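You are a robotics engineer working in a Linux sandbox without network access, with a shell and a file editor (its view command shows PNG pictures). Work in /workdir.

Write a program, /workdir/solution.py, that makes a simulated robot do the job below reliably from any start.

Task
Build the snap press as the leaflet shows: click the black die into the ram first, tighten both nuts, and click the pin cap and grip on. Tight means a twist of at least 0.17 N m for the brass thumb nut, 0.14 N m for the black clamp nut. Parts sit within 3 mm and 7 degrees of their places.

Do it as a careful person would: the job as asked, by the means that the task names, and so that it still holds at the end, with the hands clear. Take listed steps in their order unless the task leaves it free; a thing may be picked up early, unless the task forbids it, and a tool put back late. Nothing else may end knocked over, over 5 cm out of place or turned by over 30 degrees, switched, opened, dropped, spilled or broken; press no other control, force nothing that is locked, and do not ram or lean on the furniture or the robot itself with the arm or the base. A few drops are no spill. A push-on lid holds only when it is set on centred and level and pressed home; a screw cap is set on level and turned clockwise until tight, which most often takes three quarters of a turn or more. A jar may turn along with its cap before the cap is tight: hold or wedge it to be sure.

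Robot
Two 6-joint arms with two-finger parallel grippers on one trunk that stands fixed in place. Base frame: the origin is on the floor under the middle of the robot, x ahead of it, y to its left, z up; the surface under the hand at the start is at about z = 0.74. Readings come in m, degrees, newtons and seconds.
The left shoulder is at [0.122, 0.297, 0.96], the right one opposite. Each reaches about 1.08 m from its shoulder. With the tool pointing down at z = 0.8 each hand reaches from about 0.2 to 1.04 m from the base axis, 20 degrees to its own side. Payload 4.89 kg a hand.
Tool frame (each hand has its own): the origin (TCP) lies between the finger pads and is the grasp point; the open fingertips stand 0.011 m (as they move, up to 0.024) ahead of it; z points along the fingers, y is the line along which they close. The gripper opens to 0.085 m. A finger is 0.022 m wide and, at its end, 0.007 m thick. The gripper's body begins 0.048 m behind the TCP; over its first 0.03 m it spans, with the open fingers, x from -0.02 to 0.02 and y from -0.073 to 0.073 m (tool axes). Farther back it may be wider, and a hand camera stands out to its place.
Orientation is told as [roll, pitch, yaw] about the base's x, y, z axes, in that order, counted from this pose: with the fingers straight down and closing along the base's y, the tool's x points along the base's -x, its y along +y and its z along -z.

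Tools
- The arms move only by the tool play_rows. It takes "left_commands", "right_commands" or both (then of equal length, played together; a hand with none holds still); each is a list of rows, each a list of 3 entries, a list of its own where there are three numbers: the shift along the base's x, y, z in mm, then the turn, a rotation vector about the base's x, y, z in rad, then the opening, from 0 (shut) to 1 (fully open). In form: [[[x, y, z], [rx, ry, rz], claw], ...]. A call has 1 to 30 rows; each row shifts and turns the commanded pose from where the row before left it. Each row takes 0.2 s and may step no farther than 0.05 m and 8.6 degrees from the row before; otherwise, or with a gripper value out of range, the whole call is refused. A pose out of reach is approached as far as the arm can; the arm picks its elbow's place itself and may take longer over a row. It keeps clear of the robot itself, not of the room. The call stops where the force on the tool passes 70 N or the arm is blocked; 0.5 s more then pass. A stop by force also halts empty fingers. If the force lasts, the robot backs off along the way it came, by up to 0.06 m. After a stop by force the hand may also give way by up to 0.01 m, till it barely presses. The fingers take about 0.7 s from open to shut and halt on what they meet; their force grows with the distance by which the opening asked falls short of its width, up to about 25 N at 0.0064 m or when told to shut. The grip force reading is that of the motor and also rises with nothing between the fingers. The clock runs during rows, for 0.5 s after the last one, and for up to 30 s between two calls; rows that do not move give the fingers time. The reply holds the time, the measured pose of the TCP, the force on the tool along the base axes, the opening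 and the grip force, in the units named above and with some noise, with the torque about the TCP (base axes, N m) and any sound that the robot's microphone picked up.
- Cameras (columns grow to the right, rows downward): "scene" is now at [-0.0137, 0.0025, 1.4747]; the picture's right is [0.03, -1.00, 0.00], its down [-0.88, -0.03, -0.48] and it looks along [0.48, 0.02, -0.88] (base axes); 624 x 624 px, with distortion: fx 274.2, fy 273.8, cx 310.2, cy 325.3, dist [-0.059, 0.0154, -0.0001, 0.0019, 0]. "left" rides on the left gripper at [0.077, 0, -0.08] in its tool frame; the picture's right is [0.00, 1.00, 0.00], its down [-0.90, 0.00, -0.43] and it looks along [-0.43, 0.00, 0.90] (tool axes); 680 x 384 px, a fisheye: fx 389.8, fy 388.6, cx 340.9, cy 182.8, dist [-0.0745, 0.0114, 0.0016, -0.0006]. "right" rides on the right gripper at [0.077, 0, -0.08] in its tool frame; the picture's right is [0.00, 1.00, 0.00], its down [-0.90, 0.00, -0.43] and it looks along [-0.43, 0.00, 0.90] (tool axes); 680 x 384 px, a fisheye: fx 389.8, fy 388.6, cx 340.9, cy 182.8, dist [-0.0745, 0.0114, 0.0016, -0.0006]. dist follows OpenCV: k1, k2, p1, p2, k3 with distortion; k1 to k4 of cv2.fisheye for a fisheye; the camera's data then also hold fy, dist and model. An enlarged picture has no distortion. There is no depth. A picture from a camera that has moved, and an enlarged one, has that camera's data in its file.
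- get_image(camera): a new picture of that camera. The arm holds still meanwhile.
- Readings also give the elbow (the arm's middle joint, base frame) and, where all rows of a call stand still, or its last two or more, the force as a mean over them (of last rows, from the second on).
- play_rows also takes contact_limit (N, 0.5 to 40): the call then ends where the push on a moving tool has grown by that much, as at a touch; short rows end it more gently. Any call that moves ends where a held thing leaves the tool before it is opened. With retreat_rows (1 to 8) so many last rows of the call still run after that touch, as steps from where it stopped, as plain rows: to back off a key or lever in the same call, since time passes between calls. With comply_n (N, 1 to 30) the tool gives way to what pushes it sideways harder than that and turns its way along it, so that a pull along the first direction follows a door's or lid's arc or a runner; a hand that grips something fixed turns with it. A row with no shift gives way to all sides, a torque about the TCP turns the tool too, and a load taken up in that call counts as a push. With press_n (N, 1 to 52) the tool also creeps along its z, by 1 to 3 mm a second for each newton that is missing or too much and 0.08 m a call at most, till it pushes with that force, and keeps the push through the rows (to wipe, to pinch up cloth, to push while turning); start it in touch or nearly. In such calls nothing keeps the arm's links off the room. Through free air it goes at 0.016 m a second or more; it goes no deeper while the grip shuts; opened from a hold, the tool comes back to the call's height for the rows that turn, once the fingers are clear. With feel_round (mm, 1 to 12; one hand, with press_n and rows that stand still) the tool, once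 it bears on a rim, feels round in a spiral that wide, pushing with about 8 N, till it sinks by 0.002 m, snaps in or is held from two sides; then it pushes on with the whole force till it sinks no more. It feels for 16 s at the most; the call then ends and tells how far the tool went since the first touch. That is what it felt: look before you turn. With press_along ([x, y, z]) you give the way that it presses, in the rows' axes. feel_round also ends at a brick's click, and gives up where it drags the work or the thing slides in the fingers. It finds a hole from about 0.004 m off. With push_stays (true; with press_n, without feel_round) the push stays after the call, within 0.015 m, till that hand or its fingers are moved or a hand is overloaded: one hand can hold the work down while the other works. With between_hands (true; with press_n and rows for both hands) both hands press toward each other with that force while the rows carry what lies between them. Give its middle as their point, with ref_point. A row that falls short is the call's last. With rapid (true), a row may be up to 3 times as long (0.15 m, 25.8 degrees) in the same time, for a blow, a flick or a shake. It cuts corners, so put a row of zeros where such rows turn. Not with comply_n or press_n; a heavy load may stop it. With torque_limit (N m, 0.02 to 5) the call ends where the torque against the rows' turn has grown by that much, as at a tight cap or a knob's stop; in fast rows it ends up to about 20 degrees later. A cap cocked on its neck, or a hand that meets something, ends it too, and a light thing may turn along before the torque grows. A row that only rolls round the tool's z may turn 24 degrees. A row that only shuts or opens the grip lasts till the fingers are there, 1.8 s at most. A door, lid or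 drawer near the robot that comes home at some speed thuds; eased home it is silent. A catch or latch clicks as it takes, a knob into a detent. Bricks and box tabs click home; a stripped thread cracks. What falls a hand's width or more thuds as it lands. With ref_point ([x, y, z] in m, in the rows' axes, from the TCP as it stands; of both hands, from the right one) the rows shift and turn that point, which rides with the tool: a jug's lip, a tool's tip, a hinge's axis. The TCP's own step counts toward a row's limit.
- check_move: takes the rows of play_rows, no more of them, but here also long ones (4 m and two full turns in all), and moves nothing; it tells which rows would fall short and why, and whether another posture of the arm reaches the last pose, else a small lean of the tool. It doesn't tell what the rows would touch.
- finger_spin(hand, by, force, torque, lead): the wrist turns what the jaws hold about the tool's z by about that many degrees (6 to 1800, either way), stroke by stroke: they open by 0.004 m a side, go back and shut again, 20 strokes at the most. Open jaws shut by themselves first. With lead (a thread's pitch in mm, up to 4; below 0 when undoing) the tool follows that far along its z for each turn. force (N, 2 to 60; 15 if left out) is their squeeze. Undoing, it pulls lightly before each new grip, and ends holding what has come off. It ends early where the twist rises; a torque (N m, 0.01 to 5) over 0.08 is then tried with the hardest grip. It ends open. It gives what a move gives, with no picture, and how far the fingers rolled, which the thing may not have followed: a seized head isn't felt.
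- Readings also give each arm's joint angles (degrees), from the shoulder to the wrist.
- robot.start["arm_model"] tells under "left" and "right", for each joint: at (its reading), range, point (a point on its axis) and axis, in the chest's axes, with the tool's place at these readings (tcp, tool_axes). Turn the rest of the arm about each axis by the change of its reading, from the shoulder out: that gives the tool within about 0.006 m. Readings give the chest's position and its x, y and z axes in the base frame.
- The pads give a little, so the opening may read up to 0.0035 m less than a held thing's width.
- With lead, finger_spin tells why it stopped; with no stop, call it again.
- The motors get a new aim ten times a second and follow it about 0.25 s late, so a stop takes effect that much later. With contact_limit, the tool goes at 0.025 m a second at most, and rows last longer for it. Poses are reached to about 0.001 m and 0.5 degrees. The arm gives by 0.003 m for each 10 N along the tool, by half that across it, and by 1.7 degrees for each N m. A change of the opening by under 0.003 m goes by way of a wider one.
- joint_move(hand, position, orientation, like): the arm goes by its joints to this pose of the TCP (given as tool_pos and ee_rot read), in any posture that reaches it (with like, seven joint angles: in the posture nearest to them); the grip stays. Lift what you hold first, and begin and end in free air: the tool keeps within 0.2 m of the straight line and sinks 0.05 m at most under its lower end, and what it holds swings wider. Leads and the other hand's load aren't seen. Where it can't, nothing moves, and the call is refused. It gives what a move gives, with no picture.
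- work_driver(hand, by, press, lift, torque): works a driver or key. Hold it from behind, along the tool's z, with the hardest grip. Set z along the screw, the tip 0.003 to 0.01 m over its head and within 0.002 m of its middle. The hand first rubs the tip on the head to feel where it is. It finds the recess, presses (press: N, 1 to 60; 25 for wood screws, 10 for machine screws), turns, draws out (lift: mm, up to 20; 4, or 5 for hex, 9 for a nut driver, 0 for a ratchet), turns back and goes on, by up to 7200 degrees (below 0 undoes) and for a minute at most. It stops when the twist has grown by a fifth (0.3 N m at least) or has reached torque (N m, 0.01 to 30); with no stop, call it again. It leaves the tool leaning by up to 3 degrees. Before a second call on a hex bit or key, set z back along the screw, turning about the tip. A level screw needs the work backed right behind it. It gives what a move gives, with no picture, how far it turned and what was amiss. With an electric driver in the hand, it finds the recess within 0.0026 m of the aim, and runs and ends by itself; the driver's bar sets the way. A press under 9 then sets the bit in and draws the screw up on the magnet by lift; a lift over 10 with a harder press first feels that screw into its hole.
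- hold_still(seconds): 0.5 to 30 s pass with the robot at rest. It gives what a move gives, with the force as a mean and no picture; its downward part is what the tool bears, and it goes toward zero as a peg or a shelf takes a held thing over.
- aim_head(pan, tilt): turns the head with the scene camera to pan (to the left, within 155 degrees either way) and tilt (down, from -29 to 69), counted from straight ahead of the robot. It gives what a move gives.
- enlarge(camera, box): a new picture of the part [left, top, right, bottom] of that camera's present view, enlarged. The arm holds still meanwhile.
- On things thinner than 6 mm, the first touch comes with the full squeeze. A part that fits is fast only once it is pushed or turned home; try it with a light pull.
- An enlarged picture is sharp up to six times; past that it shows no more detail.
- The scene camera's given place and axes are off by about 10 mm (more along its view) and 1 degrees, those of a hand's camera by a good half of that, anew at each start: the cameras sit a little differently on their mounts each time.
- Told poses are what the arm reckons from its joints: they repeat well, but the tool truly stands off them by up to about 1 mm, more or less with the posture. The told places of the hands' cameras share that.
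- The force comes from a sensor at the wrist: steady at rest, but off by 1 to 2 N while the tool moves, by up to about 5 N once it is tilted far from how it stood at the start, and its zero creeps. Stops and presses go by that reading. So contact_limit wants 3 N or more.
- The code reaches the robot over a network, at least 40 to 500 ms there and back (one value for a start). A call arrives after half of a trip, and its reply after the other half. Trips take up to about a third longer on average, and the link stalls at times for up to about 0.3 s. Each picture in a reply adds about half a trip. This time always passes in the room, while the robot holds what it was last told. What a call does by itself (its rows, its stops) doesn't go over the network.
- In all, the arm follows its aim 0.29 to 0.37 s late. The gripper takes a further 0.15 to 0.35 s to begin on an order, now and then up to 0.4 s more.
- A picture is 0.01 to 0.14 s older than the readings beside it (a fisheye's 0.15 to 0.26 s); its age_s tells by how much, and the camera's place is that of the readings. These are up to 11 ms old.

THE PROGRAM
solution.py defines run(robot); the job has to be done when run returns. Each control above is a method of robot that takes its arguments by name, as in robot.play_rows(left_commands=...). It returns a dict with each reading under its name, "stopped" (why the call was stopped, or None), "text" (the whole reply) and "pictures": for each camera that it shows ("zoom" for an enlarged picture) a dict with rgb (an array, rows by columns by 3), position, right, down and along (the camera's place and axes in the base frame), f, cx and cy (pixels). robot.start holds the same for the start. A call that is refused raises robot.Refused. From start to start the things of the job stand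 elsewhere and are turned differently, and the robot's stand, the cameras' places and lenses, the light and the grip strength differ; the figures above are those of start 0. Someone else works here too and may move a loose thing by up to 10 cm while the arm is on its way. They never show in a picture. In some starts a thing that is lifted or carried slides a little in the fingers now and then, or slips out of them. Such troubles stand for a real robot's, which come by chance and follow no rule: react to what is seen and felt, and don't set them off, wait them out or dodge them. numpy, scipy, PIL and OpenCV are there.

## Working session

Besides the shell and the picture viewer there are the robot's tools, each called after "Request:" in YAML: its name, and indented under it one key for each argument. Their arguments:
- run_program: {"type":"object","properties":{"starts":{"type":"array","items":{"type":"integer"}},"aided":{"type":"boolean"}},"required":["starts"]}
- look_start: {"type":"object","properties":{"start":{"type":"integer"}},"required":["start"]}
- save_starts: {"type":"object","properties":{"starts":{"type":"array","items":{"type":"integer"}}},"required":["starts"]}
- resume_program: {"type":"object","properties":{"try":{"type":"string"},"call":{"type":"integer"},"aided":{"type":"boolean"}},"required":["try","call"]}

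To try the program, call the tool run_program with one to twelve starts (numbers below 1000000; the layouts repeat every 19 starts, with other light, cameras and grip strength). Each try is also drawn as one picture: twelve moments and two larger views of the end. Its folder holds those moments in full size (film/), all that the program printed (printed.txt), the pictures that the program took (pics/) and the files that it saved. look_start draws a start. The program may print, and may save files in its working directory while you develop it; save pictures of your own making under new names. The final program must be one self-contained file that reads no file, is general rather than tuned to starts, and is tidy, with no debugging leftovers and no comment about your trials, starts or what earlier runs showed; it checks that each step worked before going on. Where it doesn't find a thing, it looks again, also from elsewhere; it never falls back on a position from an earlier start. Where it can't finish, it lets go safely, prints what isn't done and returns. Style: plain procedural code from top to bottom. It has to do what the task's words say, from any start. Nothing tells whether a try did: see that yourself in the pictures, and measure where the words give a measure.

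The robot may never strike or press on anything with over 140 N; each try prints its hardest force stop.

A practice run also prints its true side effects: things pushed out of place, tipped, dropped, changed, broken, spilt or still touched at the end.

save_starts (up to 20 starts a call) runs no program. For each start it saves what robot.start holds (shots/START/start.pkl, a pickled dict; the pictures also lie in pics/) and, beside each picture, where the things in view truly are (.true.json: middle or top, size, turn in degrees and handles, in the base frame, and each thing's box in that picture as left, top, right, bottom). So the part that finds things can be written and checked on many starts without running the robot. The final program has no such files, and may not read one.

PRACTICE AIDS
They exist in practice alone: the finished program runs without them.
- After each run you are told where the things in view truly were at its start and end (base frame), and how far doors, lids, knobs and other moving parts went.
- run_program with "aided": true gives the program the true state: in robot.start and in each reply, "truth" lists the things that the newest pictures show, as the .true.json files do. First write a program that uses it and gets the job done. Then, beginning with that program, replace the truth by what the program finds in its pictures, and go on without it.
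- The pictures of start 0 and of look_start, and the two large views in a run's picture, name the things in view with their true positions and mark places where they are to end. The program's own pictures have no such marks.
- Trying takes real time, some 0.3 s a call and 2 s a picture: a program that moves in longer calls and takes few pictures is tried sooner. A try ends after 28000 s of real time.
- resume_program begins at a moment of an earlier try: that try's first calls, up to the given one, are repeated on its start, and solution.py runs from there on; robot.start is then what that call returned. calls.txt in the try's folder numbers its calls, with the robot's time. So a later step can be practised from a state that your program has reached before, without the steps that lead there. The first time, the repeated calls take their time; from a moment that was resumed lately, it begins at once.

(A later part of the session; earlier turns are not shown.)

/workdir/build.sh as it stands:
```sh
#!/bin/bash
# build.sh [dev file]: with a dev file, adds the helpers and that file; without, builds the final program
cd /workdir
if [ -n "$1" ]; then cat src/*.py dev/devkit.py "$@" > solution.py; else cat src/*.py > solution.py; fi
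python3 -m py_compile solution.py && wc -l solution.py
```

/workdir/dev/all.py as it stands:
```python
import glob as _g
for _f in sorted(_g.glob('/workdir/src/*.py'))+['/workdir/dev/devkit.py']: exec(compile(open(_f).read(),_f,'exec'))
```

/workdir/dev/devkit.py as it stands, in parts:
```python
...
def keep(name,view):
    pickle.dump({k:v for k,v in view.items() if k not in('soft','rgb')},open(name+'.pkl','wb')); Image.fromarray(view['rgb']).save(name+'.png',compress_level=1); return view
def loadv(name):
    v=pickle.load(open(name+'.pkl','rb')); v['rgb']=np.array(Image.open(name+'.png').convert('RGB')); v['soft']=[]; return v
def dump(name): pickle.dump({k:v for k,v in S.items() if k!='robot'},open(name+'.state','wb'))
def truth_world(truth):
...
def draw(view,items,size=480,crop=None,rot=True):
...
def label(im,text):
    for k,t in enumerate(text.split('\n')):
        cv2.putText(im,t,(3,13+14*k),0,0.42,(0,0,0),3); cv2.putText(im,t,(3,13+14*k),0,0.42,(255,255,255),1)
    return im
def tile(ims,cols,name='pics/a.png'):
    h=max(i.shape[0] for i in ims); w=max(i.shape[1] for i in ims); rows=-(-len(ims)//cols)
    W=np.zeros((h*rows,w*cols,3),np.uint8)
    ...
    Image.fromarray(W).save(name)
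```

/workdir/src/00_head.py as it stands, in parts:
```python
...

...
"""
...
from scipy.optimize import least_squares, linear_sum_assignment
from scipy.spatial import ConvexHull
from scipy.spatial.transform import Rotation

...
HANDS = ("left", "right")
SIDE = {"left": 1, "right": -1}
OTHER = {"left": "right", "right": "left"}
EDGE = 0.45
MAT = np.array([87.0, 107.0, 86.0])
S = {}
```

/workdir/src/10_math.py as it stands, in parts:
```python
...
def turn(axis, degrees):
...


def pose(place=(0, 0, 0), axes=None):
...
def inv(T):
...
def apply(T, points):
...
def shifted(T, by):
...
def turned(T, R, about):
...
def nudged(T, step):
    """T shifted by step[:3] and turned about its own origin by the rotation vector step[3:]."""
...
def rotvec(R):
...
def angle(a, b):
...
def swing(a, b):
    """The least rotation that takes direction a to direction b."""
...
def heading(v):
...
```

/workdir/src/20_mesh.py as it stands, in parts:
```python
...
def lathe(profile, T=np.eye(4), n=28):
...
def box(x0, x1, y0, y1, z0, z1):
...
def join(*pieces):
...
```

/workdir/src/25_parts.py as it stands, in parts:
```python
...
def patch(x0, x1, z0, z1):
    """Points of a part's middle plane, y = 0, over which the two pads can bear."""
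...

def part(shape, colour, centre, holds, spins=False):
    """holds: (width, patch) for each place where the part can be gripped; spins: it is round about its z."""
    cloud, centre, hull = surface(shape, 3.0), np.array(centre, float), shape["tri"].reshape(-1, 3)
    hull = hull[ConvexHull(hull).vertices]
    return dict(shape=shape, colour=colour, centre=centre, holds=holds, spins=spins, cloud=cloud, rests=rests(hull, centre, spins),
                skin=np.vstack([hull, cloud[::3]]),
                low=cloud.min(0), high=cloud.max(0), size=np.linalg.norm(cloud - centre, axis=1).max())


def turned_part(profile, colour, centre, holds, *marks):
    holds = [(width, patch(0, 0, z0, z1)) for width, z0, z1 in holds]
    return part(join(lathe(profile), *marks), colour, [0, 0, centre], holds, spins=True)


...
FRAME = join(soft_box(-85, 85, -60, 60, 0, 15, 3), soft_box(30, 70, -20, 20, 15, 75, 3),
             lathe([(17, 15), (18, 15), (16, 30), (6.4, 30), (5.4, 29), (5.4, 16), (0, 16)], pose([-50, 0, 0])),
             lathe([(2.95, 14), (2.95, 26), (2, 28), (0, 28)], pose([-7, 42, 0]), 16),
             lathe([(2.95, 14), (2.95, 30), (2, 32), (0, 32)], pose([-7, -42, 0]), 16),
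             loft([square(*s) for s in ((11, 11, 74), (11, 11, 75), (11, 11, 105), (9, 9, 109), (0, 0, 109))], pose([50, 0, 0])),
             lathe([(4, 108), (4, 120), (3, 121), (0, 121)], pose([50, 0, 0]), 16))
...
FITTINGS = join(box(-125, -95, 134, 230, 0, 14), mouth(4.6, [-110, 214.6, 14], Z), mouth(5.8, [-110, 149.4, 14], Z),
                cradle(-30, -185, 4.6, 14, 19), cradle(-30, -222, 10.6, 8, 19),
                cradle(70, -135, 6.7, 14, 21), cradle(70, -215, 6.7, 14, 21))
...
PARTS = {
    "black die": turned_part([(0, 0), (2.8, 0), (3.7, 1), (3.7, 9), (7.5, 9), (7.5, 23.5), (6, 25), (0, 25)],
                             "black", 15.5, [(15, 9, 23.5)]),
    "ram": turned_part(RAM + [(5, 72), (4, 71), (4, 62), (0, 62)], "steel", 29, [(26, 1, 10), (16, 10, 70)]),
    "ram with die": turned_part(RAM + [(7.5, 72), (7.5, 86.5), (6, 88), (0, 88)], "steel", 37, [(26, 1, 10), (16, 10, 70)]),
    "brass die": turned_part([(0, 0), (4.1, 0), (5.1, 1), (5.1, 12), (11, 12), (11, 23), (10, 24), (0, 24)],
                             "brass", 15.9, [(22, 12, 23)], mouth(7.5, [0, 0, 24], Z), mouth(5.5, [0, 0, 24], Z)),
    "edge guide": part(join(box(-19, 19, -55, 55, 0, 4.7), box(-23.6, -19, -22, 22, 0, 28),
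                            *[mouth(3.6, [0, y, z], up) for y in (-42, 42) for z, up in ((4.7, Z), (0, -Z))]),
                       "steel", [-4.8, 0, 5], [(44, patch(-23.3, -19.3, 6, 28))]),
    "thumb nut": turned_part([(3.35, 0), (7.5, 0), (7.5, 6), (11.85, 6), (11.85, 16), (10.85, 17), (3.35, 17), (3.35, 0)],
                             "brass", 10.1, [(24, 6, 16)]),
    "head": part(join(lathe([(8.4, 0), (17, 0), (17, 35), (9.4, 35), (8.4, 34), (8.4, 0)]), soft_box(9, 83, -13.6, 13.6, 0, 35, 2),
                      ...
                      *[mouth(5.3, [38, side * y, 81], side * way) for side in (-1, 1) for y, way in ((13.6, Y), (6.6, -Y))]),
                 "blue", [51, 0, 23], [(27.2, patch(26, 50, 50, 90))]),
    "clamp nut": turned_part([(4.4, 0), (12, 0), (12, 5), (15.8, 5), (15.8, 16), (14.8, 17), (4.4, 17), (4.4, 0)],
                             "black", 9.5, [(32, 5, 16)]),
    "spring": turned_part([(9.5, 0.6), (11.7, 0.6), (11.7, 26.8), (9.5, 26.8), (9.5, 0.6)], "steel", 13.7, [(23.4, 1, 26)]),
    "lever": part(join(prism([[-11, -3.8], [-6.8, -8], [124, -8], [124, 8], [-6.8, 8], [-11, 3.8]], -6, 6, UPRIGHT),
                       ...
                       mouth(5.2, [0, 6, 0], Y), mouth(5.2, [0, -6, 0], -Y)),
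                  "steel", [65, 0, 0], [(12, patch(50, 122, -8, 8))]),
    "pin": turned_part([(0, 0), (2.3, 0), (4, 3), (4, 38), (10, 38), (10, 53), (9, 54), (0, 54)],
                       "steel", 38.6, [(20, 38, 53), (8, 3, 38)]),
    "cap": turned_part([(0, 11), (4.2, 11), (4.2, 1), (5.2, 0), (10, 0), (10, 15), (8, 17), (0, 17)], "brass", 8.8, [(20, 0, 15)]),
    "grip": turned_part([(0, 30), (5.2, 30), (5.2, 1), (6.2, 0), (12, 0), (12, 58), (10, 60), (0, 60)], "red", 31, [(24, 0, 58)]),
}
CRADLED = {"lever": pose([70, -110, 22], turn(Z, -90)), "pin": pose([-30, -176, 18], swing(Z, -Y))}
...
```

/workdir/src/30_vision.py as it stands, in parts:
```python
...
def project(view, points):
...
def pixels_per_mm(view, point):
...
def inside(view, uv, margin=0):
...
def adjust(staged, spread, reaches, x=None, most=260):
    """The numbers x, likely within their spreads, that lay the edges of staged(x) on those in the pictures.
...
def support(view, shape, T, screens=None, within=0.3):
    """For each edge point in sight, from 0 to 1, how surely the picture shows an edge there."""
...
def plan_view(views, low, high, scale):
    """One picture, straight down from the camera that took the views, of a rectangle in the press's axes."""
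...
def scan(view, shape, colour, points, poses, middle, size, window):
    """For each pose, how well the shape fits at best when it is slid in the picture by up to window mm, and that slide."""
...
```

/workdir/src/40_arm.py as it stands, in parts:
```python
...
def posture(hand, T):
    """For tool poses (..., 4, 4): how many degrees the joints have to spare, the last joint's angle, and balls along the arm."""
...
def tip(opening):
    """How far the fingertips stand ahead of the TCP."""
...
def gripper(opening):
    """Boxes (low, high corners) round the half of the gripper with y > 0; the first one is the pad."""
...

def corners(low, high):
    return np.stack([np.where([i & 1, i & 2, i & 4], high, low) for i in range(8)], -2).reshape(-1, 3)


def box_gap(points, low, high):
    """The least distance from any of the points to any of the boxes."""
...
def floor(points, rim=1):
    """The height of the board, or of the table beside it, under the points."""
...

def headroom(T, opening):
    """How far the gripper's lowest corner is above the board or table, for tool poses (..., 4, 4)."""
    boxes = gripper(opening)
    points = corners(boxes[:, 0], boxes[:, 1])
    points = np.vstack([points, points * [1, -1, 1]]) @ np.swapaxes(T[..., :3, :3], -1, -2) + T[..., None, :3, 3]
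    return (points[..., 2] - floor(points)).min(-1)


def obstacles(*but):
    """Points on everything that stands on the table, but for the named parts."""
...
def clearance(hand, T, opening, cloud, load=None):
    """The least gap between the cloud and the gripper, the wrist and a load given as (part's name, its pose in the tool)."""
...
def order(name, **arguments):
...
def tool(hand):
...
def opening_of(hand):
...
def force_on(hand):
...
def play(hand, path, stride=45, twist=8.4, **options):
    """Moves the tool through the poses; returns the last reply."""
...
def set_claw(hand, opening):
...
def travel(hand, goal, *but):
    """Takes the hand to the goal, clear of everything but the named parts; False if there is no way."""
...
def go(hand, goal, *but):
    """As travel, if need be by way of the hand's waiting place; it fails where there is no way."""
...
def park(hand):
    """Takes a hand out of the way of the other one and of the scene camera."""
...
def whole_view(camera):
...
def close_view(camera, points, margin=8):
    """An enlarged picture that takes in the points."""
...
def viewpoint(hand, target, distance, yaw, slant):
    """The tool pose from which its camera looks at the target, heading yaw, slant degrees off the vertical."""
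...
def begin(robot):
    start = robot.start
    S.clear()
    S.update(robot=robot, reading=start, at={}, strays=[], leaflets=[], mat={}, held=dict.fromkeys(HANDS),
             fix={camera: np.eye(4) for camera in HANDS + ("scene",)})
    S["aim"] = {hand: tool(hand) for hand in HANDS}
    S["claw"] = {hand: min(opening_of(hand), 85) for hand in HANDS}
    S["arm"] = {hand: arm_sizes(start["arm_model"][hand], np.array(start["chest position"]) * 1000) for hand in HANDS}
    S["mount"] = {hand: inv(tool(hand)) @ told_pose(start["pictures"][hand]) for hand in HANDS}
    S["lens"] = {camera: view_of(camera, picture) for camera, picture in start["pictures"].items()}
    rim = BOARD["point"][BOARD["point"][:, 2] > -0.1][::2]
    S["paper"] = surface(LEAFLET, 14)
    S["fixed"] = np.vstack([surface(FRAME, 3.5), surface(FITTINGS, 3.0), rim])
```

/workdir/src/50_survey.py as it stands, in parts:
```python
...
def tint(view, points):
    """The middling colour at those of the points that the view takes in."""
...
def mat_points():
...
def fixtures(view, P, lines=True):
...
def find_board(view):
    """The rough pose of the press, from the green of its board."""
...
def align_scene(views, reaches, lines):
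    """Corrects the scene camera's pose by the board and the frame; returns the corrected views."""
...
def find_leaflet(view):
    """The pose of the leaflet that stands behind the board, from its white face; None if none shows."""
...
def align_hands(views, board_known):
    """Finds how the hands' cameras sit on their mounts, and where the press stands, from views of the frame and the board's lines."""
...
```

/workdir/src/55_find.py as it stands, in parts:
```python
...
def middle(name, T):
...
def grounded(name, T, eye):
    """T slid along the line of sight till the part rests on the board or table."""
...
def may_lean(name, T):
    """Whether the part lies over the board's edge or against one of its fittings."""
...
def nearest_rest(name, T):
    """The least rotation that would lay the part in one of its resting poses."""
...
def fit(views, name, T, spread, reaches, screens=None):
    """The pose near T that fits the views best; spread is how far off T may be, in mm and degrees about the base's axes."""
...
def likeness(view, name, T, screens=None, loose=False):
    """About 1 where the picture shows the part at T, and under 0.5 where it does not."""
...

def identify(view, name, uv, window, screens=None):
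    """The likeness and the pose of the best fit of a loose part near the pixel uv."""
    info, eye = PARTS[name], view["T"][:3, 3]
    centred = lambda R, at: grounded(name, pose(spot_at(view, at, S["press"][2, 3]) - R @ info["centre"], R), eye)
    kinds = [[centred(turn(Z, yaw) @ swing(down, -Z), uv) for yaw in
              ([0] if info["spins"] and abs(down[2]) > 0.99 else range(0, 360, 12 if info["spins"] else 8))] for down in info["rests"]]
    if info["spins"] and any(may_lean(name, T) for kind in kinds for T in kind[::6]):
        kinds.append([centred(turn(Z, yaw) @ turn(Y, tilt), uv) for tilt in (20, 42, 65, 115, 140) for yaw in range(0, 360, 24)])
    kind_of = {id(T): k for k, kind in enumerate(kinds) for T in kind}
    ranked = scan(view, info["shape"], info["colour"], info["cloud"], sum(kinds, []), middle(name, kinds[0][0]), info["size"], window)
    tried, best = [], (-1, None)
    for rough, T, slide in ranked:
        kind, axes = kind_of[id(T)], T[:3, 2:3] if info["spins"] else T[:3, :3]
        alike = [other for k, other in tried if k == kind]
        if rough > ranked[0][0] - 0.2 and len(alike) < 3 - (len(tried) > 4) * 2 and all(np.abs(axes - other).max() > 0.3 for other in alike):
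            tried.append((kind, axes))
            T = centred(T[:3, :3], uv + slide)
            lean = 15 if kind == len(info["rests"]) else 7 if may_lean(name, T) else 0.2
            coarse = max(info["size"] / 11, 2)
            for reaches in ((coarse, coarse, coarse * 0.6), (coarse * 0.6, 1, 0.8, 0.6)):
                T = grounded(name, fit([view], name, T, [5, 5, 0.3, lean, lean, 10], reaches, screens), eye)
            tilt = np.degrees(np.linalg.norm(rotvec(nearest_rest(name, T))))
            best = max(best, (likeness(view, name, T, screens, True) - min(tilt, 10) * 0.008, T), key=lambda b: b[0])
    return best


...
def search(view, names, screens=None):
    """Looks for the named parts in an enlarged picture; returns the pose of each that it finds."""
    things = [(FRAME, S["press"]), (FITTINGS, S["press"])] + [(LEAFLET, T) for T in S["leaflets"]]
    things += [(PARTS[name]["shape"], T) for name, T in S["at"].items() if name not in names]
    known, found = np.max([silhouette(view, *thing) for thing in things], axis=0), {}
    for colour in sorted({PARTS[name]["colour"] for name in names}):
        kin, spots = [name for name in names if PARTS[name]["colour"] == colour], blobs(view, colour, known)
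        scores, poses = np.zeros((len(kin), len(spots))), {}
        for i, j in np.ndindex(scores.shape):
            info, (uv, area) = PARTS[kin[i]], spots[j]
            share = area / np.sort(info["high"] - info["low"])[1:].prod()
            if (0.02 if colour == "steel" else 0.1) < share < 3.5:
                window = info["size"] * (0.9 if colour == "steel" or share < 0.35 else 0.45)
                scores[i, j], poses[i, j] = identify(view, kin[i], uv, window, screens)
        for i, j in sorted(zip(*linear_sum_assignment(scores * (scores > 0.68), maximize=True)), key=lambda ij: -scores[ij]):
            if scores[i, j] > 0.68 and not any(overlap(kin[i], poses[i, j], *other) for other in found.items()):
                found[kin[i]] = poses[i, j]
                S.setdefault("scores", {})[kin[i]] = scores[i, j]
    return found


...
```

```bash
cd /workdir && python3 - <<'E'
s=open('src/25_parts.py').read()
s=s.replace('''def part(shape, colour, centre, holds, spins=False):
    """holds: (width, patch) for each place where the part can be gripped; spins: it is round about its z."""''','''def part(shape, colour, grams, centre, holds, spins=False):
    """holds: (width, patch, the patch's axes) for each place where the part can be gripped; spins: it is round about its z."""''')
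s=s.replace('return dict(shape=shape, colour=colour, centre=centre,','return dict(shape=shape, colour=colour, grams=grams, centre=centre,')
s=s.replace('''def turned_part(profile, colour, centre, holds, *marks):
    holds = [(width, patch(0, 0, z0, z1)) for width, z0, z1 in holds]
    return part(join(lathe(profile), *marks), colour, [0, 0, centre], holds, spins=True)''','''def turned_part(profile, colour, grams, centre, holds, *marks):
    holds = [(width, patch(0, 0, z0, z1), np.eye(3)) for width, z0, z1 in holds]
    return part(join(lathe(profile), *marks), colour, grams, [0, 0, centre], holds, spins=True)''')
for a,b in (('"black", 15.5','"black", 25, 15.5'),('"steel", 29,','"steel", 135, 29,'),('"steel", 37,','"steel", 160, 37,'),('"brass", 15.9','"brass", 45, 15.9'),
  ('"steel", [-4.8, 0, 5], [(44, patch(-23.3, -19.3, 6, 28))]','"steel", 190, [-4.8, 0, 5], [(44, patch(-23.3, -19.3, 6, 28), np.eye(3))]'),('"brass", 10.1','"brass", 45, 10.1'),
  ('"blue", [51, 0, 23], [(27.2, patch(26, 50, 50, 90))]','"blue", 450, [51, 0, 23], [(27.2, patch(26, 50, 50, 90), np.eye(3))]'),('"black", 9.5','"black", 20, 9.5'),('"steel", 13.7','"steel", 15, 13.7'),
  ('"steel", [65, 0, 0], [(12, patch(50, 122, -8, 8))]','"steel", 220, [65, 0, 0], [(12, patch(30, 122, -8, 8), np.eye(3))]'),('"steel", 38.6','"steel", 55, 38.6'),('"brass", 8.8','"brass", 6, 8.8'),('"red", 31','"red", 30, 31')):
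    assert a in s,a; s=s.replace(a,b)
open('src/25_parts.py','w').write(s)
s=open('src/40_arm.py').read()
s=s.replace('''def corners(''','''def finger_mesh(hand, T):
    """Triangles round the fingers with the tool at T, to tell what they hide."""
    boxes = gripper(max(opening_of(hand), S["width"][hand]) + 0.4)[:6]
    sides = [box(low[0], high[0], *sorted(side * np.array([low[1], high[1]])), low[2], high[2]) for low, high in boxes for side in (1, -1)]
    return apply(T, join(*sides)["tri"])


def corners(''')
s=s.replace('held=dict.fromkeys(HANDS),','held=dict.fromkeys(HANDS), width=dict.fromkeys(HANDS, 0),\n             press=pose([500, 0, TABLE + 9]), grasps={},')
s=s.replace('''    S["lens"] = {camera: view_of''','''    S["lens"] = {camera: view_of''')
open('src/40_arm.py','w').write(s)
s=open('src/00_head.py').read()
s=s.replace('EDGE = 0.45\n','TABLE = 740.0\nEDGE = 0.45\n')
open('src/00_head.py','w').write(s)
s=open('src/55_find.py').read()
s=s.replace('''    known, found = np.max''','''    things += [(dict(tri=screens), np.eye(4))] * (screens is not None)
    known, found = np.max''')
open('src/55_find.py','w').write(s)
E
cat >> src/55_find.py <<'E'


def screens_for(view, *but):
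    """The triangles of all that may hide something in the view: the frame, the fingers and every part but the named ones."""
    things = [(FRAME, S["press"]), (FITTINGS, S["press"])] + [(PARTS[name]["shape"], T) for name, T in S["at"].items() if name not in but]
    tri = [apply(T, shape["tri"]) for shape, T in things]
    if view["camera"] in HANDS:
        load = S["held"][view["camera"]]
        tri.append(finger_mesh(view["camera"], view["tool"]))
        if load and load[0] not in but:
            tri.append(apply(view["tool"] @ load[1], PARTS[load[0]]["shape"]["tri"]))
    tri = np.vstack(tri)
    uv = project(view, tri)
    return tri[(uv.max(1) > 0).all(1) & (uv.min(1) < view["rgb"].shape[1::-1]).all(1)]


def scene_tiles():
    """Enlarged pictures from the scene camera that cover the board and the table around it."""
    return [close_view("scene", apply(S["press"], corners([x - 150, y - 145, 0], [x + 150, y + 145, 40])), 2)
            for x in (-140, 160) for y in (420, 140, -140, -420)]


def take_stock(view, names):
    """Looks for the named parts in a view, twice, as one part may hide another; returns those not found."""
    for _ in range(2):
        found = search(view, names, screens_for(view, *names)) if names else {}
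        S["at"].update(found)
        names = [name for name in names if name not in found]
        if not found:
            break
    return names


def view_from_above(hand, target, distance, slants=(8, 20, 32)):
    """Takes the hand's camera to some place over the target; False where it reaches none."""
    natural = heading(target - S["arm"][hand]["base"])
    for slant in slants:
        for yaw in (0, 45, -45, 90, -90, 135, -135):
            T = viewpoint(hand, target, distance, natural + yaw, slant)
            if posture(hand, T)[0] > 3 and clearance(hand, T, 85, obstacles()) > 25 and travel(hand, T):
                return True
    return False


def wide_view(hand):
    return close_view(hand, apply(tool(hand), corners([-200, -200, 81], [200, 200, 81])))


def seek(names):
    """Finds the named parts anew: with the scene camera, then with each hand's camera from several places."""
    for name in names:
        S["at"].pop(name, None)
    free = [hand for hand in HANDS if not S["held"][hand]]
    for hand in free:
        park(hand)
    names = take_stock(plan_view(scene_tiles(), [-285, -560], [300, 560], 1.6), names)
    for x, y in ((-170, 350), (-170, 90), (90, 350), (90, 130), (-60, 540), (-60, 230)):
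        for hand in free:
            if names and view_from_above(hand, apply(S["press"], [x, SIDE[hand] * y, 0]), 360):
                set_claw(hand, 85)
                names = take_stock(wide_view(hand), names)
                park(hand)
    if names:
        raise RuntimeError("not found: " + ", ".join(names))


def survey():
    """Finds the board, the leaflet and every part, and how the three cameras really sit."""
    for hand in HANDS:
        park(hand)
    order("aim_head", pan=0, tilt=56)
    S["press"] = find_board(whole_view("scene"))
    sight = S["press"][:3, 3] - S["lens"]["scene"]["T"][:3, 3]
    order("aim_head", pan=float(heading(sight)), tilt=float(90 - angle(sight, -Z)))
    view = whole_view("scene")
    S["press"] = find_board(view)
    for depth in (0, 30, -30):
        S["fix"]["scene"] = pose([0, 0, depth])
        view, = align_scene([view], (20, 14, 10, 7, 5, 4, 3), False)
        tiles = align_scene(scene_tiles(), (5, 3, 2, 1), True)
        if np.concatenate([support(*fixtures(tile, S["press"])[2], 0.6) for tile in tiles]).mean() > 0.6:
            break
    else:
        raise RuntimeError("the board does not look as it should")
    plan = plan_view(tiles, [-285, -560], [300, 560], 1.6)
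    S["mat"]["scene"] = tint(plan, mat_points())
    S["leaflets"] = [T for T in [find_leaflet(plan)] if T is not None]
    S["at"] = {name: S["press"] @ T for name, T in CRADLED.items()}
    missing = take_stock(plan, [name for name in PARTS if name not in CRADLED and name != "ram with die"])
    views = []
    for hand in HANDS:
        set_claw(hand, 85)
        for y, yaw, slant, distance in ((110, 0, 8, 400), (50, -80, 25, 340), (40, 0, 45, 330), (50, 80, 22, 340)):
            if travel(hand, viewpoint(hand, apply(S["press"], [-40, SIDE[hand] * y, 0]), distance, SIDE[hand] * yaw, slant)):
                views.append(wide_view(hand))
                S["mat"].setdefault(hand, tint(views[-1], mat_points()))
        park(hand)
    if len(S["mat"]) < 3 or align_hands(views, False) < 0.25:
        raise RuntimeError("the hands' cameras do not make out the frame")
    if missing:
        seek(missing)
E
cat > src/60_plan.py <<'E'


# ---------------------------------------------------------------- choosing grasps

def grasps(name):
    """The ways to hold a part: tool poses in the part's axes, the part's widths there, and how poor each hold is."""
    if name not in S["grasps"]:
        info, found = PARTS[name], []
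        for (width, points, axes), lean in ((hold, lean) for hold in info["holds"] for lean in range(0, 360, 15)):
            R, reach, boxes = axes @ turn(Y, lean), tip(width), gripper(width + 2.4)
            spots, cloud, centre, options = points @ turn(Y, lean), info["cloud"] @ R, info["centre"] @ R, []
            low, high = spots.min(0), spots.max(0)
            step = max(3, (high[0] - low[0]) / 9)
            sideways = int(((high[0] - low[0]) / 2 + 7) / step)
            for x in (low[0] + high[0]) / 2 + step * np.arange(-sideways, sideways + 1):
                for z in np.arange(low[2] + 4, high[2] + 11, max(1.5, (high[2] - low[2]) / 12)) - reach:
                    on = spots[(abs(spots[:, 0] - x) < 10.5) & (abs(spots[:, 2] - z - reach + 18.5) < 17.5)]
                    if len(on) > 6:
                        mid = on.mean(0)
                        spread = np.sqrt(((on - mid) ** 2).sum(1).mean())
                        strain = info["grams"] * np.linalg.norm((centre - mid)[::2]) / (spread + 1) / 1000
                        depth = z + reach - mid[2]
                        options.append((0.6 * max(4.5 - spread, 0) + strain + ((mid[0] - x) / 9) ** 2 + 0.5 * max(5.5 - depth, 0) + 0.02 * depth, x, z))
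            kept = 0
            for cost, x, z in sorted(options):
                local = cloud - [x, 0, z]
                local[:, 1] = abs(local[:, 1])
                if kept < 40 and cost < 4 and box_gap(local, boxes[:2, 0], boxes[:2, 1]) > 0.8 and box_gap(local, boxes[2:, 0], boxes[2:, 1]) > 3:
                    kept += 1
                    found += [(pose(R @ [x, 0, z], R @ turn(Z, flip)), width, cost) for flip in ((0,) if info["spins"] else (0, 180))]
        S["grasps"][name] = [np.array(column) for column in zip(*found)]
    return S["grasps"][name]


def station(name, T, cloud, hands=HANDS, way=None, suits=None, extra=0.0):
    """What each hand and grasp costs with the part at T: lying loose, or in its place, which it enters along way (in mm).

    suits(tool poses, grasps) adds a cost of its own. The gaps to the cloud are looked into later, for the best ones only.
    """
    G, widths, _ = grasps(name)
    spins = np.array([T])
    if PARTS[name]["spins"]:
        T = T @ pose(axes=turn(Z, heading(T[2, :2]) * (abs(T[2, 2]) < 0.9999)))
        spins = np.array([T @ pose(axes=turn(Z, a)) for a in range(0, 360, 15)])
    down, askew = (np.einsum("sj,gj->gs", spins[:, 2, :3], G[:, :3, i]) for i in (2, 1))
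    g, s = np.nonzero((down < -0.45) & (abs(askew) < 0.24) if way is None else (down < 0.1) & (abs(askew) < 0.4))
    W = spins[s] @ G[g]
    base = (np.degrees(np.arccos(np.clip(-down[g, s], -1, 1))) / 42) ** 2 + 3 * abs(askew[g, s]) + extra
    for width in np.unique(widths):
        same = widths[g] == width
        room = np.minimum(headroom(W[same], width, 2), headroom(W[same], width + 16, None) - 2)
        base[same] += np.where(room < 1.2, np.inf, 0.3 * np.maximum(3 - room, 0))
    base = base + (suits(W, G[g]) if suits else 0)
    g, s, W, base = (a[np.isfinite(base)] for a in (g, s, W, base))
    cost = np.full((2, len(G), len(spins)), np.inf, np.float32)
    for hand in hands:
        spare, last, balls = posture(hand, W)
        spare = np.min([spare, posture(hand, W + pose(60 * Z) - np.eye(4))[0], (balls[..., 2].min(-1) - S["press"][2, 3] - 70) / 2], axis=0)
        cost[HANDS.index(hand), g, s] = base + np.where(spare < 2, np.inf, np.maximum(25 - spare, 0) * 0.04 + (last / 150) ** 2 * 0.5)
    return dict(spins=spins, cost=cost, best=cost.min(2), cloud=cloud, way=way, sure={})


def backed(W, by):
    return shifted(W, -by * W[:3, 2])


def look_into(name, place, h, g):
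    """Adds the cost of tight gaps for a grasp's best turn at a station; True if that had been done already."""
    s = place["cost"][h, g].argmin()
    if (h, g, s) in place["sure"]:
        return True
    G, widths, _ = grasps(name)
    W, way = place["spins"][s] @ G[g], place["way"]
    if way is None:
        poses, opening, least = [W, backed(W, 14), backed(W, 35), backed(W, HOVER), shifted(W, 15 * Z), shifted(W, 45 * Z)], widths[g] + 14, 1.5
    else:
        poses, opening, least = [W, shifted(W, -way / 2), shifted(W, -way), backed(W, 14), backed(W, 35)], widths[g] + 8, 0.8
    gap = 99
    for T in poses:
        gap = min(gap, clearance(HANDS[h], T, opening, place["cloud"]))
        if gap < least or posture(HANDS[h], T)[0] < 1:
            gap = -np.inf
            break
    if gap > 0 and clearance(HANDS[h], W, widths[g], place["cloud"]) < least:
        gap = -np.inf
    place["sure"][h, g, s] = W
    place["cost"][h, g, s] += 0.15 * max(3 + 5 * (way is None) - gap, 0)
    place["best"][h, g] = place["cost"][h, g].min()
    return False


def free_spots(name, cloud):
    """The roomiest places on the board, on each side of the frame and near the middle of the robot."""
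    local = apply(inv(S["press"]), cloud)
    tall = cKDTree(local[local[:, 2] > 2, :2])
    margin = min(PARTS[name]["size"], 45) + 14
    x, y = np.meshgrid(np.arange(-170 + margin, 111 - margin, 10), np.arange(-430 + margin, 431 - margin, 10))
    spots = np.c_[x.ravel(), y.ravel()]
    room = tall.query(spots)[0]
    world = apply(S["press"], np.c_[spots, 0 * room])
    worth = np.minimum(room, 100) - 0.1 * np.linalg.norm(world[:, :2] - [470, 0], axis=1)
    chosen = []
    for _ in range(4):
        chosen.append(world[worth.argmax()])
        worth[np.linalg.norm(world - chosen[-1], axis=1) < 130] = -np.inf
    return chosen


def resting(name, spot, down, yaw):
    R = turn(Z, yaw) @ swing(down, -Z)
    T = pose(spot - R @ PARTS[name]["centre"], R)
    return shifted(T, (spot[2] - apply(T, PARTS[name]["skin"])[:, 2].min()) * Z)


def stopovers(name, cloud, hands, downs=None):
    """Stations at which the part can be set down on the board."""
    info, places = PARTS[name], []
    tall = cKDTree(cloud[cloud[:, 2] > S["press"][2, 3] + 2, :2])
    for spot in free_spots(name, cloud):
        for down in downs or info["rests"]:
            upright = info["spins"] and abs(down[2]) > 0.99
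            for yaw in [0] if upright else range(0, 360, 30):
                T = resting(name, spot, down, yaw)
                points = apply(T, info["skin"])
                foot = points[points[:, 2] < spot[2] + 0.7]
                tippy = (middle(name, T)[2] - spot[2]) / max(np.ptp(foot[:, :2], axis=0).max(), 1)
                if tall.query(points[:, :2])[0].min() > 14 and floor(points, -8).min() > spot[2] - 1:
                    places.append(station(name, T, cloud, hands, extra=0.3 * tippy + 0.3 * (info["spins"] and not upright)))
    return places


def plan(name, goals, hands):
    """The first leg of the best way to take a part to one of the goal stations, with up to two stopovers.

    Returns the hand, the grasp's number, the tool's poses at both ends and whether the leg ends at a goal.
    """
    cloud, poor = obstacles(name), grasps(name)[2]
    start, stops = station(name, S["at"][name], cloud, hands), None
    for (h, g) in S["shunned"].get(name, []):
        start["cost"][h, g], start["best"][h, g] = np.inf, np.inf
    for _ in range(6000):
        layers = [np.array([goal["best"] for goal in goals])]
        if stops:
            via = np.array([stop["best"] for stop in stops])
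            for _ in range(2):
                layers.append(via + (via + layers[-1].min(0) + poor).min((1, 2))[:, None, None] + 2.5)
        total = np.array([start["best"] + poor + layer.min(0) for layer in layers])
        depth, h, g = np.unravel_index(total.argmin(), total.shape)
        if stops is None and total.min() > 7:
            stops = stopovers(name, cloud, hands)
            continue
        if not np.isfinite(total.min()):
            break
        legs = [(start, h, g)]
        for k in range(depth, -1, -1):
            place = (stops if k else goals)[layers[k][:, h, g].argmin()]
            legs.append((place, h, g))
            if k:
                h, g = np.unravel_index((place["best"] + layers[k - 1].min(0) + poor).argmin(), place["best"].shape)
                legs.append((place, h, g))
        if all([look_into(name, *leg) for leg in legs]):
            ends = [place["sure"][h, g, place["cost"][h, g].argmin()] for place, h, g in legs[:2]]
            S["last plan"] = total.min(), depth, [(HANDS[h], round(angle(p["sure"][h, g, p["cost"][h, g].argmin()][:3, 2], -Z))) for p, h, g in legs]
            return HANDS[legs[0][1]], legs[0][2], ends[0], ends[1], depth == 0
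    raise RuntimeError(f"no hand can take the {name} to its place")
E
python3 - <<'E'
s=open('/workdir/src/40_arm.py').read()
s=s.replace('''def headroom(T, opening):
    """How far the gripper's lowest corner is above the board or table, for tool poses (..., 4, 4)."""
    boxes = gripper(opening)
''','''def headroom(T, opening, count):
    """How far the gripper's first count boxes, or all but its pads, are above the board or table, for tool poses (..., 4, 4)."""
    boxes = gripper(opening)[:count] if count else gripper(opening)[1:]
''').replace("grasps={},","grasps={}, shunned={},")
open('/workdir/src/40_arm.py','w').write(s)
s=open('/workdir/src/00_head.py').read()
s=s.replace('import ConvexHull','import ConvexHull, cKDTree').replace('EDGE = 0.45\n','HOVER = 70.0\nEDGE = 0.45\n')
open('/workdir/src/00_head.py','w').write(s)
E
cat > dev/u12.py <<'E'
exec(open('dev/all.py').read())
S.update(pickle.load(open('D/c0.state','rb'))); S.update(grasps={})
for n in PARTS:
    t0=time.time(); G,w,c=grasps(n); print(n,len(G),f'{time.time()-t0:.1f}s',[(x,round(c[w==x].min(),2)) for x in np.unique(w)])
pickle.dump(S['grasps'],open('D/grasps.pkl','wb'))
E
python3 dev/u12.py
```

```text
black die 950 0.1s [(np.int64(15), np.float64(0.13))]
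ram 1519 0.5s [(np.int64(16), np.float64(0.15)), (np.int64(26), np.float64(1.91))]
ram with die 1344 0.5s [(np.int64(16), np.float64(0.18)), (np.int64(26), np.float64(2.39))]
brass die 950 0.1s [(np.int64(22), np.float64(0.75))]
edge guide 1310 0.4s [(np.int64(44), np.float64(0.65))]
thumb nut 950 0.1s [(np.int64(24), np.float64(0.92))]
head 912 2.1s [(np.float64(27.2), np.float64(1.98))]
clamp nut 950 0.1s [(np.int64(32), np.float64(0.74))]
spring 960 0.2s [(np.float64(23.4), np.float64(0.11))]
lever 1072 0.5s [(np.int64(12), np.float64(0.21))]
pin 1670 0.3s [(np.int64(8), np.float64(0.22)), (np.int64(20), np.float64(0.18))]
cap 955 0.1s [(np.int64(20), np.float64(0.11))]
grip 898 0.4s [(np.int64(24), np.float64(0.12))]
```

```bash
cd /workdir && python3 - <<'E'
s=open('src/60_plan.py').read()
s=s.replace('''            kept = 0
            for cost, x, z in sorted(options):''','''            for cost, x, z in options:''').replace('if kept < 40 and cost < 4 and','if cost < 4 and').replace('''                    kept += 1
''','')
open('src/60_plan.py','w').write(s)
E
cat > src/70_handle.py <<'E'


# ---------------------------------------------------------------- picking up, carrying and setting down

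def box_of(name, T, margin=0):
    return apply(T, corners(PARTS[name]["low"] - margin, PARTS[name]["high"] + margin))


def aligned(name, T, like):
    """The pose T of a round part, turned about its own axis so as to be nearest to the pose like."""
    if not PARTS[name]["spins"]:
        return T
    return pose(T[:3, 3], swing(like[:3, 2], T[:3, 2]) @ like[:3, :3])


def apart(name, T, U):
    """How far the points of a part are from each other, at most, between two of its poses."""
    points = PARTS[name]["skin"]
    return np.linalg.norm(apply(aligned(name, T, U), points) - apply(U, points), axis=1).max()


def look_at_loose(hand, name):
    """Measures a loose part afresh with the hand's camera; if it is not near its last place, it is sought everywhere."""
    old = S["at"][name]
    view = close_view(hand, box_of(name, old, 22))
    screens, eye, best = screens_for(view, name), view["T"][:3, 3], (0, None)
    if name in CRADLED and apart(name, old, S["press"] @ CRADLED[name]) < 6:
        T = fit([view], name, old, [3, 3, 0.7, 0.5, 0.5, 0.5], (4, 3, 2, 1, 0.6, 0.4), screens)
        best = likeness(view, name, T, screens), T
    elif inside(view, project(view, middle(name, old))):
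        best = identify(view, name, project(view, middle(name, old)), 8 + 0.15 * PARTS[name]["size"], screens, old)
        lean = 8 if may_lean(name, best[1]) else 0.2
        T = fit([view], name, best[1], [2, 2, 0.4 + 0.15 * lean, lean, lean, 3], (1, 0.7, 0.5, 0.4), screens)
        rest = nearest_rest(name, T)
        if np.linalg.norm(rotvec(rest)) < np.radians(3.5 if PARTS[name]["spins"] else 2):
            T = fit([view], name, grounded(name, turned(T, rest, middle(name, T)), eye), [2, 2, 0.4, 0.2, 0.2, 3], (0.7, 0.5, 0.4), screens)
        best = likeness(view, name, T, screens, True), T
    if best[0] > 0.62:
        S["at"][name] = aligned(name, best[1], old) if angle(best[1][:3, 2], old[:3, 2]) < 45 else best[1]
        if name == "spring" and angle(best[1][:3, 2], old[:3, 2]) > 135:
            S["at"][name] = aligned(name, best[1] @ pose([0, 0, 27.4], turn(X, 180)), old)
    else:
        del S["at"][name]
        if take_stock(wide_view(hand), [name]):
            seek([name])
    return apart(name, S["at"][name], old)


def holding(hand):
    """Whether the fingers still stand apart by the width of what they took."""
    return -5 < opening_of(hand) - S["width"][hand] < 2.5


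def look_in_hand(hand):
    """Measures how the part sits in the fingers; False, with the hand emptied, if it is no longer there."""
    name, H = S["held"][hand]
    if holding(hand):
        view = close_view(hand, box_of(name, tool(hand) @ H, 5))
        base, info, screens = view["tool"], PARTS[name], finger_mesh(hand, view["tool"])
        centre, best = pose(apply(H, info["centre"])), (0, None)
        for slid in (False, True):
            starts = [H]
            if slid:
                poses = [base @ turned(H, turn(Y, a), np.array([0, 0, tip(S["width"][hand]) - 7])) for a in range(-60, 61, 5)]
                ranked = scan(view, info["shape"], info["colour"], info["cloud"], poses, middle(name, base @ H), info["size"], 14)[:4]
                down = inv(base)[:3, :3] @ view["T"][:3, 1]
                starts = [shifted(inv(base) @ T, down * slide[1] / pixels_per_mm(view, middle(name, T))) for _, T, slide in ranked]
            for start in starts:
                moved = lambda x: nudged(centre, x) @ inv(centre) @ start
                spread = [6, 0.5, 6, 0.01, 0.1, 0.01] if slid else [1.2, 0.5, 1, 0.01, 0.04, 0.01]
                x = adjust(lambda x: [(view, info["shape"], base @ moved(x), screens)], spread, (2.5, 2, 1.4, 1, 0.7, 0.5, 0.35, 0.25))
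                best = max(best, (likeness(view, name, base @ moved(x), screens) - 0.03 * slid, moved(x)), key=lambda b: b[0])
            if best[0] > 0.85:
                break
        if best[0] > 0.5:
            S["held"][hand] = name, best[1]
        return True
    S["held"][hand], S["width"][hand] = None, 0
    return False


def grip(hand, width):
    """Shuts the fingers on something that wide; True if they met it."""
    S["width"][hand] = width
    set_claw(hand, width - 9)
    return holding(hand)


def ungrip(hand, by=8):
    """Opens the fingers by a little; what they held stays where it is."""
    if S["held"][hand]:
        name, H = S["held"][hand]
        S["at"][name] = tool(hand) @ H
    set_claw(hand, S["width"][hand] + by)
    S["held"][hand], S["width"][hand] = None, 0


def take(hand, name, g, W):
    """Picks a loose part up with grasp g; False if it lies otherwise than thought, or did not come along."""
    G, width = grasps(name)[0][g], grasps(name)[1][g]
    if S["busy"] != OTHER[hand]:
        park(OTHER[hand])
    S["claw"][hand] = width + 14
    go(hand, backed(W, HOVER))
    if look_at_loose(hand, name) > 4 + 0.04 * PARTS[name]["size"]:
        return False
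    W = aligned(name, S["at"][name], W @ inv(G)) @ G
    W = shifted(W, max(1.2 - headroom(W, width, 2), 0) * Z)
    play(hand, [backed(W, 24)], stride=30)
    reply = play(hand, [W, W], stride=5, contact_limit=7)
    met = not reply["stopped"] and grip(hand, width)
    if met:
        S["held"][hand] = name, inv(W) @ S["at"].pop(name) if False else inv(tool(hand)) @ S["at"].pop(name)
        play(hand, [shifted(W, 6 * Z)], stride=3)
        play(hand, [shifted(W, 45 * Z)] * 2, stride=15)
        if look_in_hand(hand):
            return True
        S["at"][name] = W @ inv(G)
    S["width"][hand] = 0
    set_claw(hand, max(width, opening_of(hand)) + 14)
    play(hand, [backed(S["aim"][hand], HOVER)], stride=25)
    look_at_loose(hand, name)
    return False


def carry(hand, W):
    """Takes the held part to the tool pose W and measures it there; False, with the part found again, if it fell."""
    name = S["held"][hand][0]
    try:
        go(hand, W)
    except RuntimeError:
        if holding(hand):
            raise
    if look_in_hand(hand):
        return True
    seek([name])
    return False


def set_down(hand, W):
    """Lowers the held part on to the board with the tool about at W, lets go and backs away."""
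    name, H = S["held"][hand]
    T = W @ H
    if carry(hand, shifted(W, 30 * Z)):
        H = S["held"][hand][1]
        T = turned(W @ H, nearest_rest(name, W @ H), middle(name, T))
        T = shifted(T, (S["press"][2, 3] - apply(T, PARTS[name]["skin"])[:, 2].min()) * Z)
        W = T @ inv(H)
        play(hand, [shifted(W, 3 * Z)] * 2, stride=12, twist=4)
        play(hand, [shifted(W, -2.5 * Z)], stride=0.7, contact_limit=3)
        ungrip(hand, 12)
        play(hand, [backed(S["aim"][hand], 12), backed(S["aim"][hand], HOVER)], stride=15)
        look_at_loose(hand, name)


def bring(name, goals, hands=HANDS):
    """Gets the part into a hand so that it can go to one of goals(); returns the hand and the tool's pose at that goal."""
    S["shunned"][name] = []
    for _ in range(10):
        hand, g, W, then, last = plan(name, goals(), hands)
        if take(hand, name, g, W):
            if last:
                return hand, then
            set_down(hand, then)
    raise RuntimeError(f"the {name} cannot be picked up")
E
python3 - <<'E'
s=open('/workdir/src/70_handle.py').read()
s=s.replace('''inv(W) @ S["at"].pop(name) if False else ''','')
open('/workdir/src/70_handle.py','w').write(s)
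s=open('/workdir/src/55_find.py').read()
s=s.replace('def identify(view, name, uv, window, screens=None):','def identify(view, name, uv, window, screens=None, guess=None):')
s=s.replace('''    tried, best = [], (-1, None)
    for rough, T, slide in ranked:
        kind, axes = kind_of[id(T)],''','''    tried, best = [], (-1, None)
    if guess is not None and ranked:
        ranked.append((ranked[0][0], guess, project(view, middle(name, guess)) - uv))
    for rough, T, slide in ranked:
        kind, axes = kind_of.get(id(T), -1),''')
s=s.replace('''lean = 15 if kind == len(info["rests"]) else 7 if may_lean(name, T) else 0.2''','''lean = 15 if kind == len(info["rests"]) else 7 if kind < 0 or may_lean(name, T) else 0.2''')
s=s.replace('''T = centred(T[:3, :3], uv + slide)''','''T = centred(T[:3, :3], uv + slide)''')
s=s.replace('''    info, eye = PARTS[name], view["T"][:3, 3]
    centred =''','''    info, eye = PARTS[name], view["T"][:3, 3]
    centred =''')
open('/workdir/src/55_find.py','w').write(s)
s=open('/workdir/src/40_arm.py').read()
s=s.replace("shunned={},","shunned={}, busy=None,")
open('/workdir/src/40_arm.py','w').write(s)
E
cat > dev/trace.py <<'E'
# ---- tracing
LOG=dict(calls=0,views=0,marks=[],verbose=False)
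_order,_close_view,_plan,_likeness,_look_in_hand,_look_at_loose=order,close_view,plan,likeness,look_in_hand,look_at_loose
def say(*a): print(*a,flush=True); open('log.txt','a').write(' '.join(str(x) for x in a)+'\n')
def note(*a): open('log.txt','a').write(f"  [{LOG['calls']} {S['reading']['clock']:.0f}s] "+' '.join(str(x) for x in a)+'\n')
def local(T): return apply(inv(S['press']),T[:3,3])
def order(name,**k):
    LOG['calls']+=1
    r=_order(name,**k)
    if name not in('enlarge','get_image','check_move','aim_head') and (r['stopped'] or set(k)-{'left_commands','right_commands'}):
        h=k.get('hand') or ('left' if 'left_commands' in k else 'right')
        note(name,h,{a:b for a,b in k.items() if 'commands' not in a and a!='hand'},'at',local(tool(h)),'F',force_on(h),'M',np.array(r[h+'_torque']),'op %.1f'%opening_of(h),
             {a:b for a,b in r.items() if b and not a.startswith(('left','right','chest','head')) and a not in('text','pictures','truth','clock')})
    return r
def close_view(*a,**k):
    v=_close_view(*a,**k); LOG['views']+=1; v['id']=LOG['views']; keep(f"v{v['id']}",v); LOG['view']=v; return v
def mark(name,T,text=''):
    LOG['marks'].append((LOG['view']['id'],name,T,text)); pickle.dump(LOG['marks'],open('marks.pkl','wb'))
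def plan(name,*a):
    t=time.time(); r=_plan(name,*a); note('plan',name,S['last plan'],'%.1fs'%(time.time()-t)); return r
def look_in_hand(h):
    n,H=S['held'][h]; ok=_look_in_hand(h)
    if ok:
        v=LOG['view']; H2=S['held'][h][1]; l=_likeness(v,n,v['tool']@H2,finger_mesh(h,v['tool']))
        note('in hand',n,'v%d'%v['id'],'l %.2f'%l,'mid',middle(n,H2),'d',middle(n,H2)-middle(n,H),np.degrees(rotvec(H2[:3,:3]@H[:3,:3].T)),'op %.1f'%opening_of(h),'Fz %.1f'%force_on(h)[2],'tool',(inv(tool(h))@v['tool'])[:3,3]); mark(n,v['tool']@H2,'held %.2f'%l)
    else: say('LOST',n,opening_of(h))
    return ok
def look_at_loose(h,n):
    old=S['at'][n]; d=_look_at_loose(h,n); v=LOG['view']; T=S['at'][n]; l=_likeness(v,n,T,screens_for(v,n))
    note('loose',n,'v%d'%v['id'],'l %.2f'%l,'moved %.1f'%d,middle(n,T)-middle(n,old),'at',local(T),'tilt %.1f'%angle(T[:3,2],Z)); mark(n,T,'loose %.2f'%l); return d
def checkpoint(name):
    order('hold_still',seconds=0.5); S['log']=(LOG['calls'],LOG['views']); dump(name); say('==',name,'call',LOG['calls'],'t %.0f'%S['reading']['clock'])
def restore(robot,path):
    S.clear(); S.update(pickle.load(open(path,'rb'))); S.update(robot=robot,reading=robot.start); LOG['calls'],LOG['views']=S['log']
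E
python3 - <<'E'
s=open('/workdir/dev/devkit.py').read()
s=s.replace("def dump(name): pickle.dump({k:v for k,v in S.items() if k!='robot'},open(name+'.state','wb'))","def dump(name): pickle.dump(dict({k:v for k,v in S.items() if k not in('robot','reading')},grasps={},reading={k:v for k,v in S.get('reading',{}).items() if k not in('pictures',)}),open(name+'.state','wb'))")
open('/workdir/dev/devkit.py','w').write(s)
E
cat > dev/show.py <<'E'
exec(open('dev/all.py').read())
import sys
d=sys.argv[1]; ids=[int(a) for a in sys.argv[2:]]; M=pickle.load(open(d+'/marks.pkl','rb')); ims=[]
if ids: M=[m for i in ids for m in ([m for m in M if m[0]==i] or [(i,None,None,'')])]
M=M[-18:]; size=520 if len(M)<=3 else 390 if len(M)<=8 else 260
for i,n,T,t in M:
    v=loadv(f'{d}/v{i}'); ims.append(label(draw(v,[(FRAME if n=='frame' else PARTS[n]['shape'],T)] if n else [],size,None),f'v{i} {n} {t}'))
tile(ims,min(len(ims),1560//size))
E
cat > dev/m1.py <<'E'
def run(robot):
    begin(robot); survey(); checkpoint('surveyed')
    say('press',S['press'][:3,3],{n:local(T).round() for n,T in S['at'].items()})
    for h in HANDS: say(h,S['fix'][h][:3,3],np.degrees(rotvec(S['fix'][h][:3,:3])))
    seat=S['press']@pose([-50,0,18])
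    hand,W=bring('brass die',lambda:[station('brass die',seat,obstacles('brass die'),way=-25*Z)])
    carry(hand,shifted(W,25*Z)); checkpoint('die over anvil')
    v=close_view(hand,apply(S['press'],corners([-85,-60,0],[40,60,30]))); sc=screens_for(v)
    x=adjust(lambda x:[(v,FRAME,nudged(S['press'],x),np.vstack([finger_mesh(hand,v['tool'])]))],[1,1,1,.003,.003,.005],(2,1.5,1,.7,.5,.4)); say('frame',x); mark('frame',nudged(S['press'],x))
E
./build.sh dev/trace.py dev/m1.py
```

```text
1550 solution.py
```

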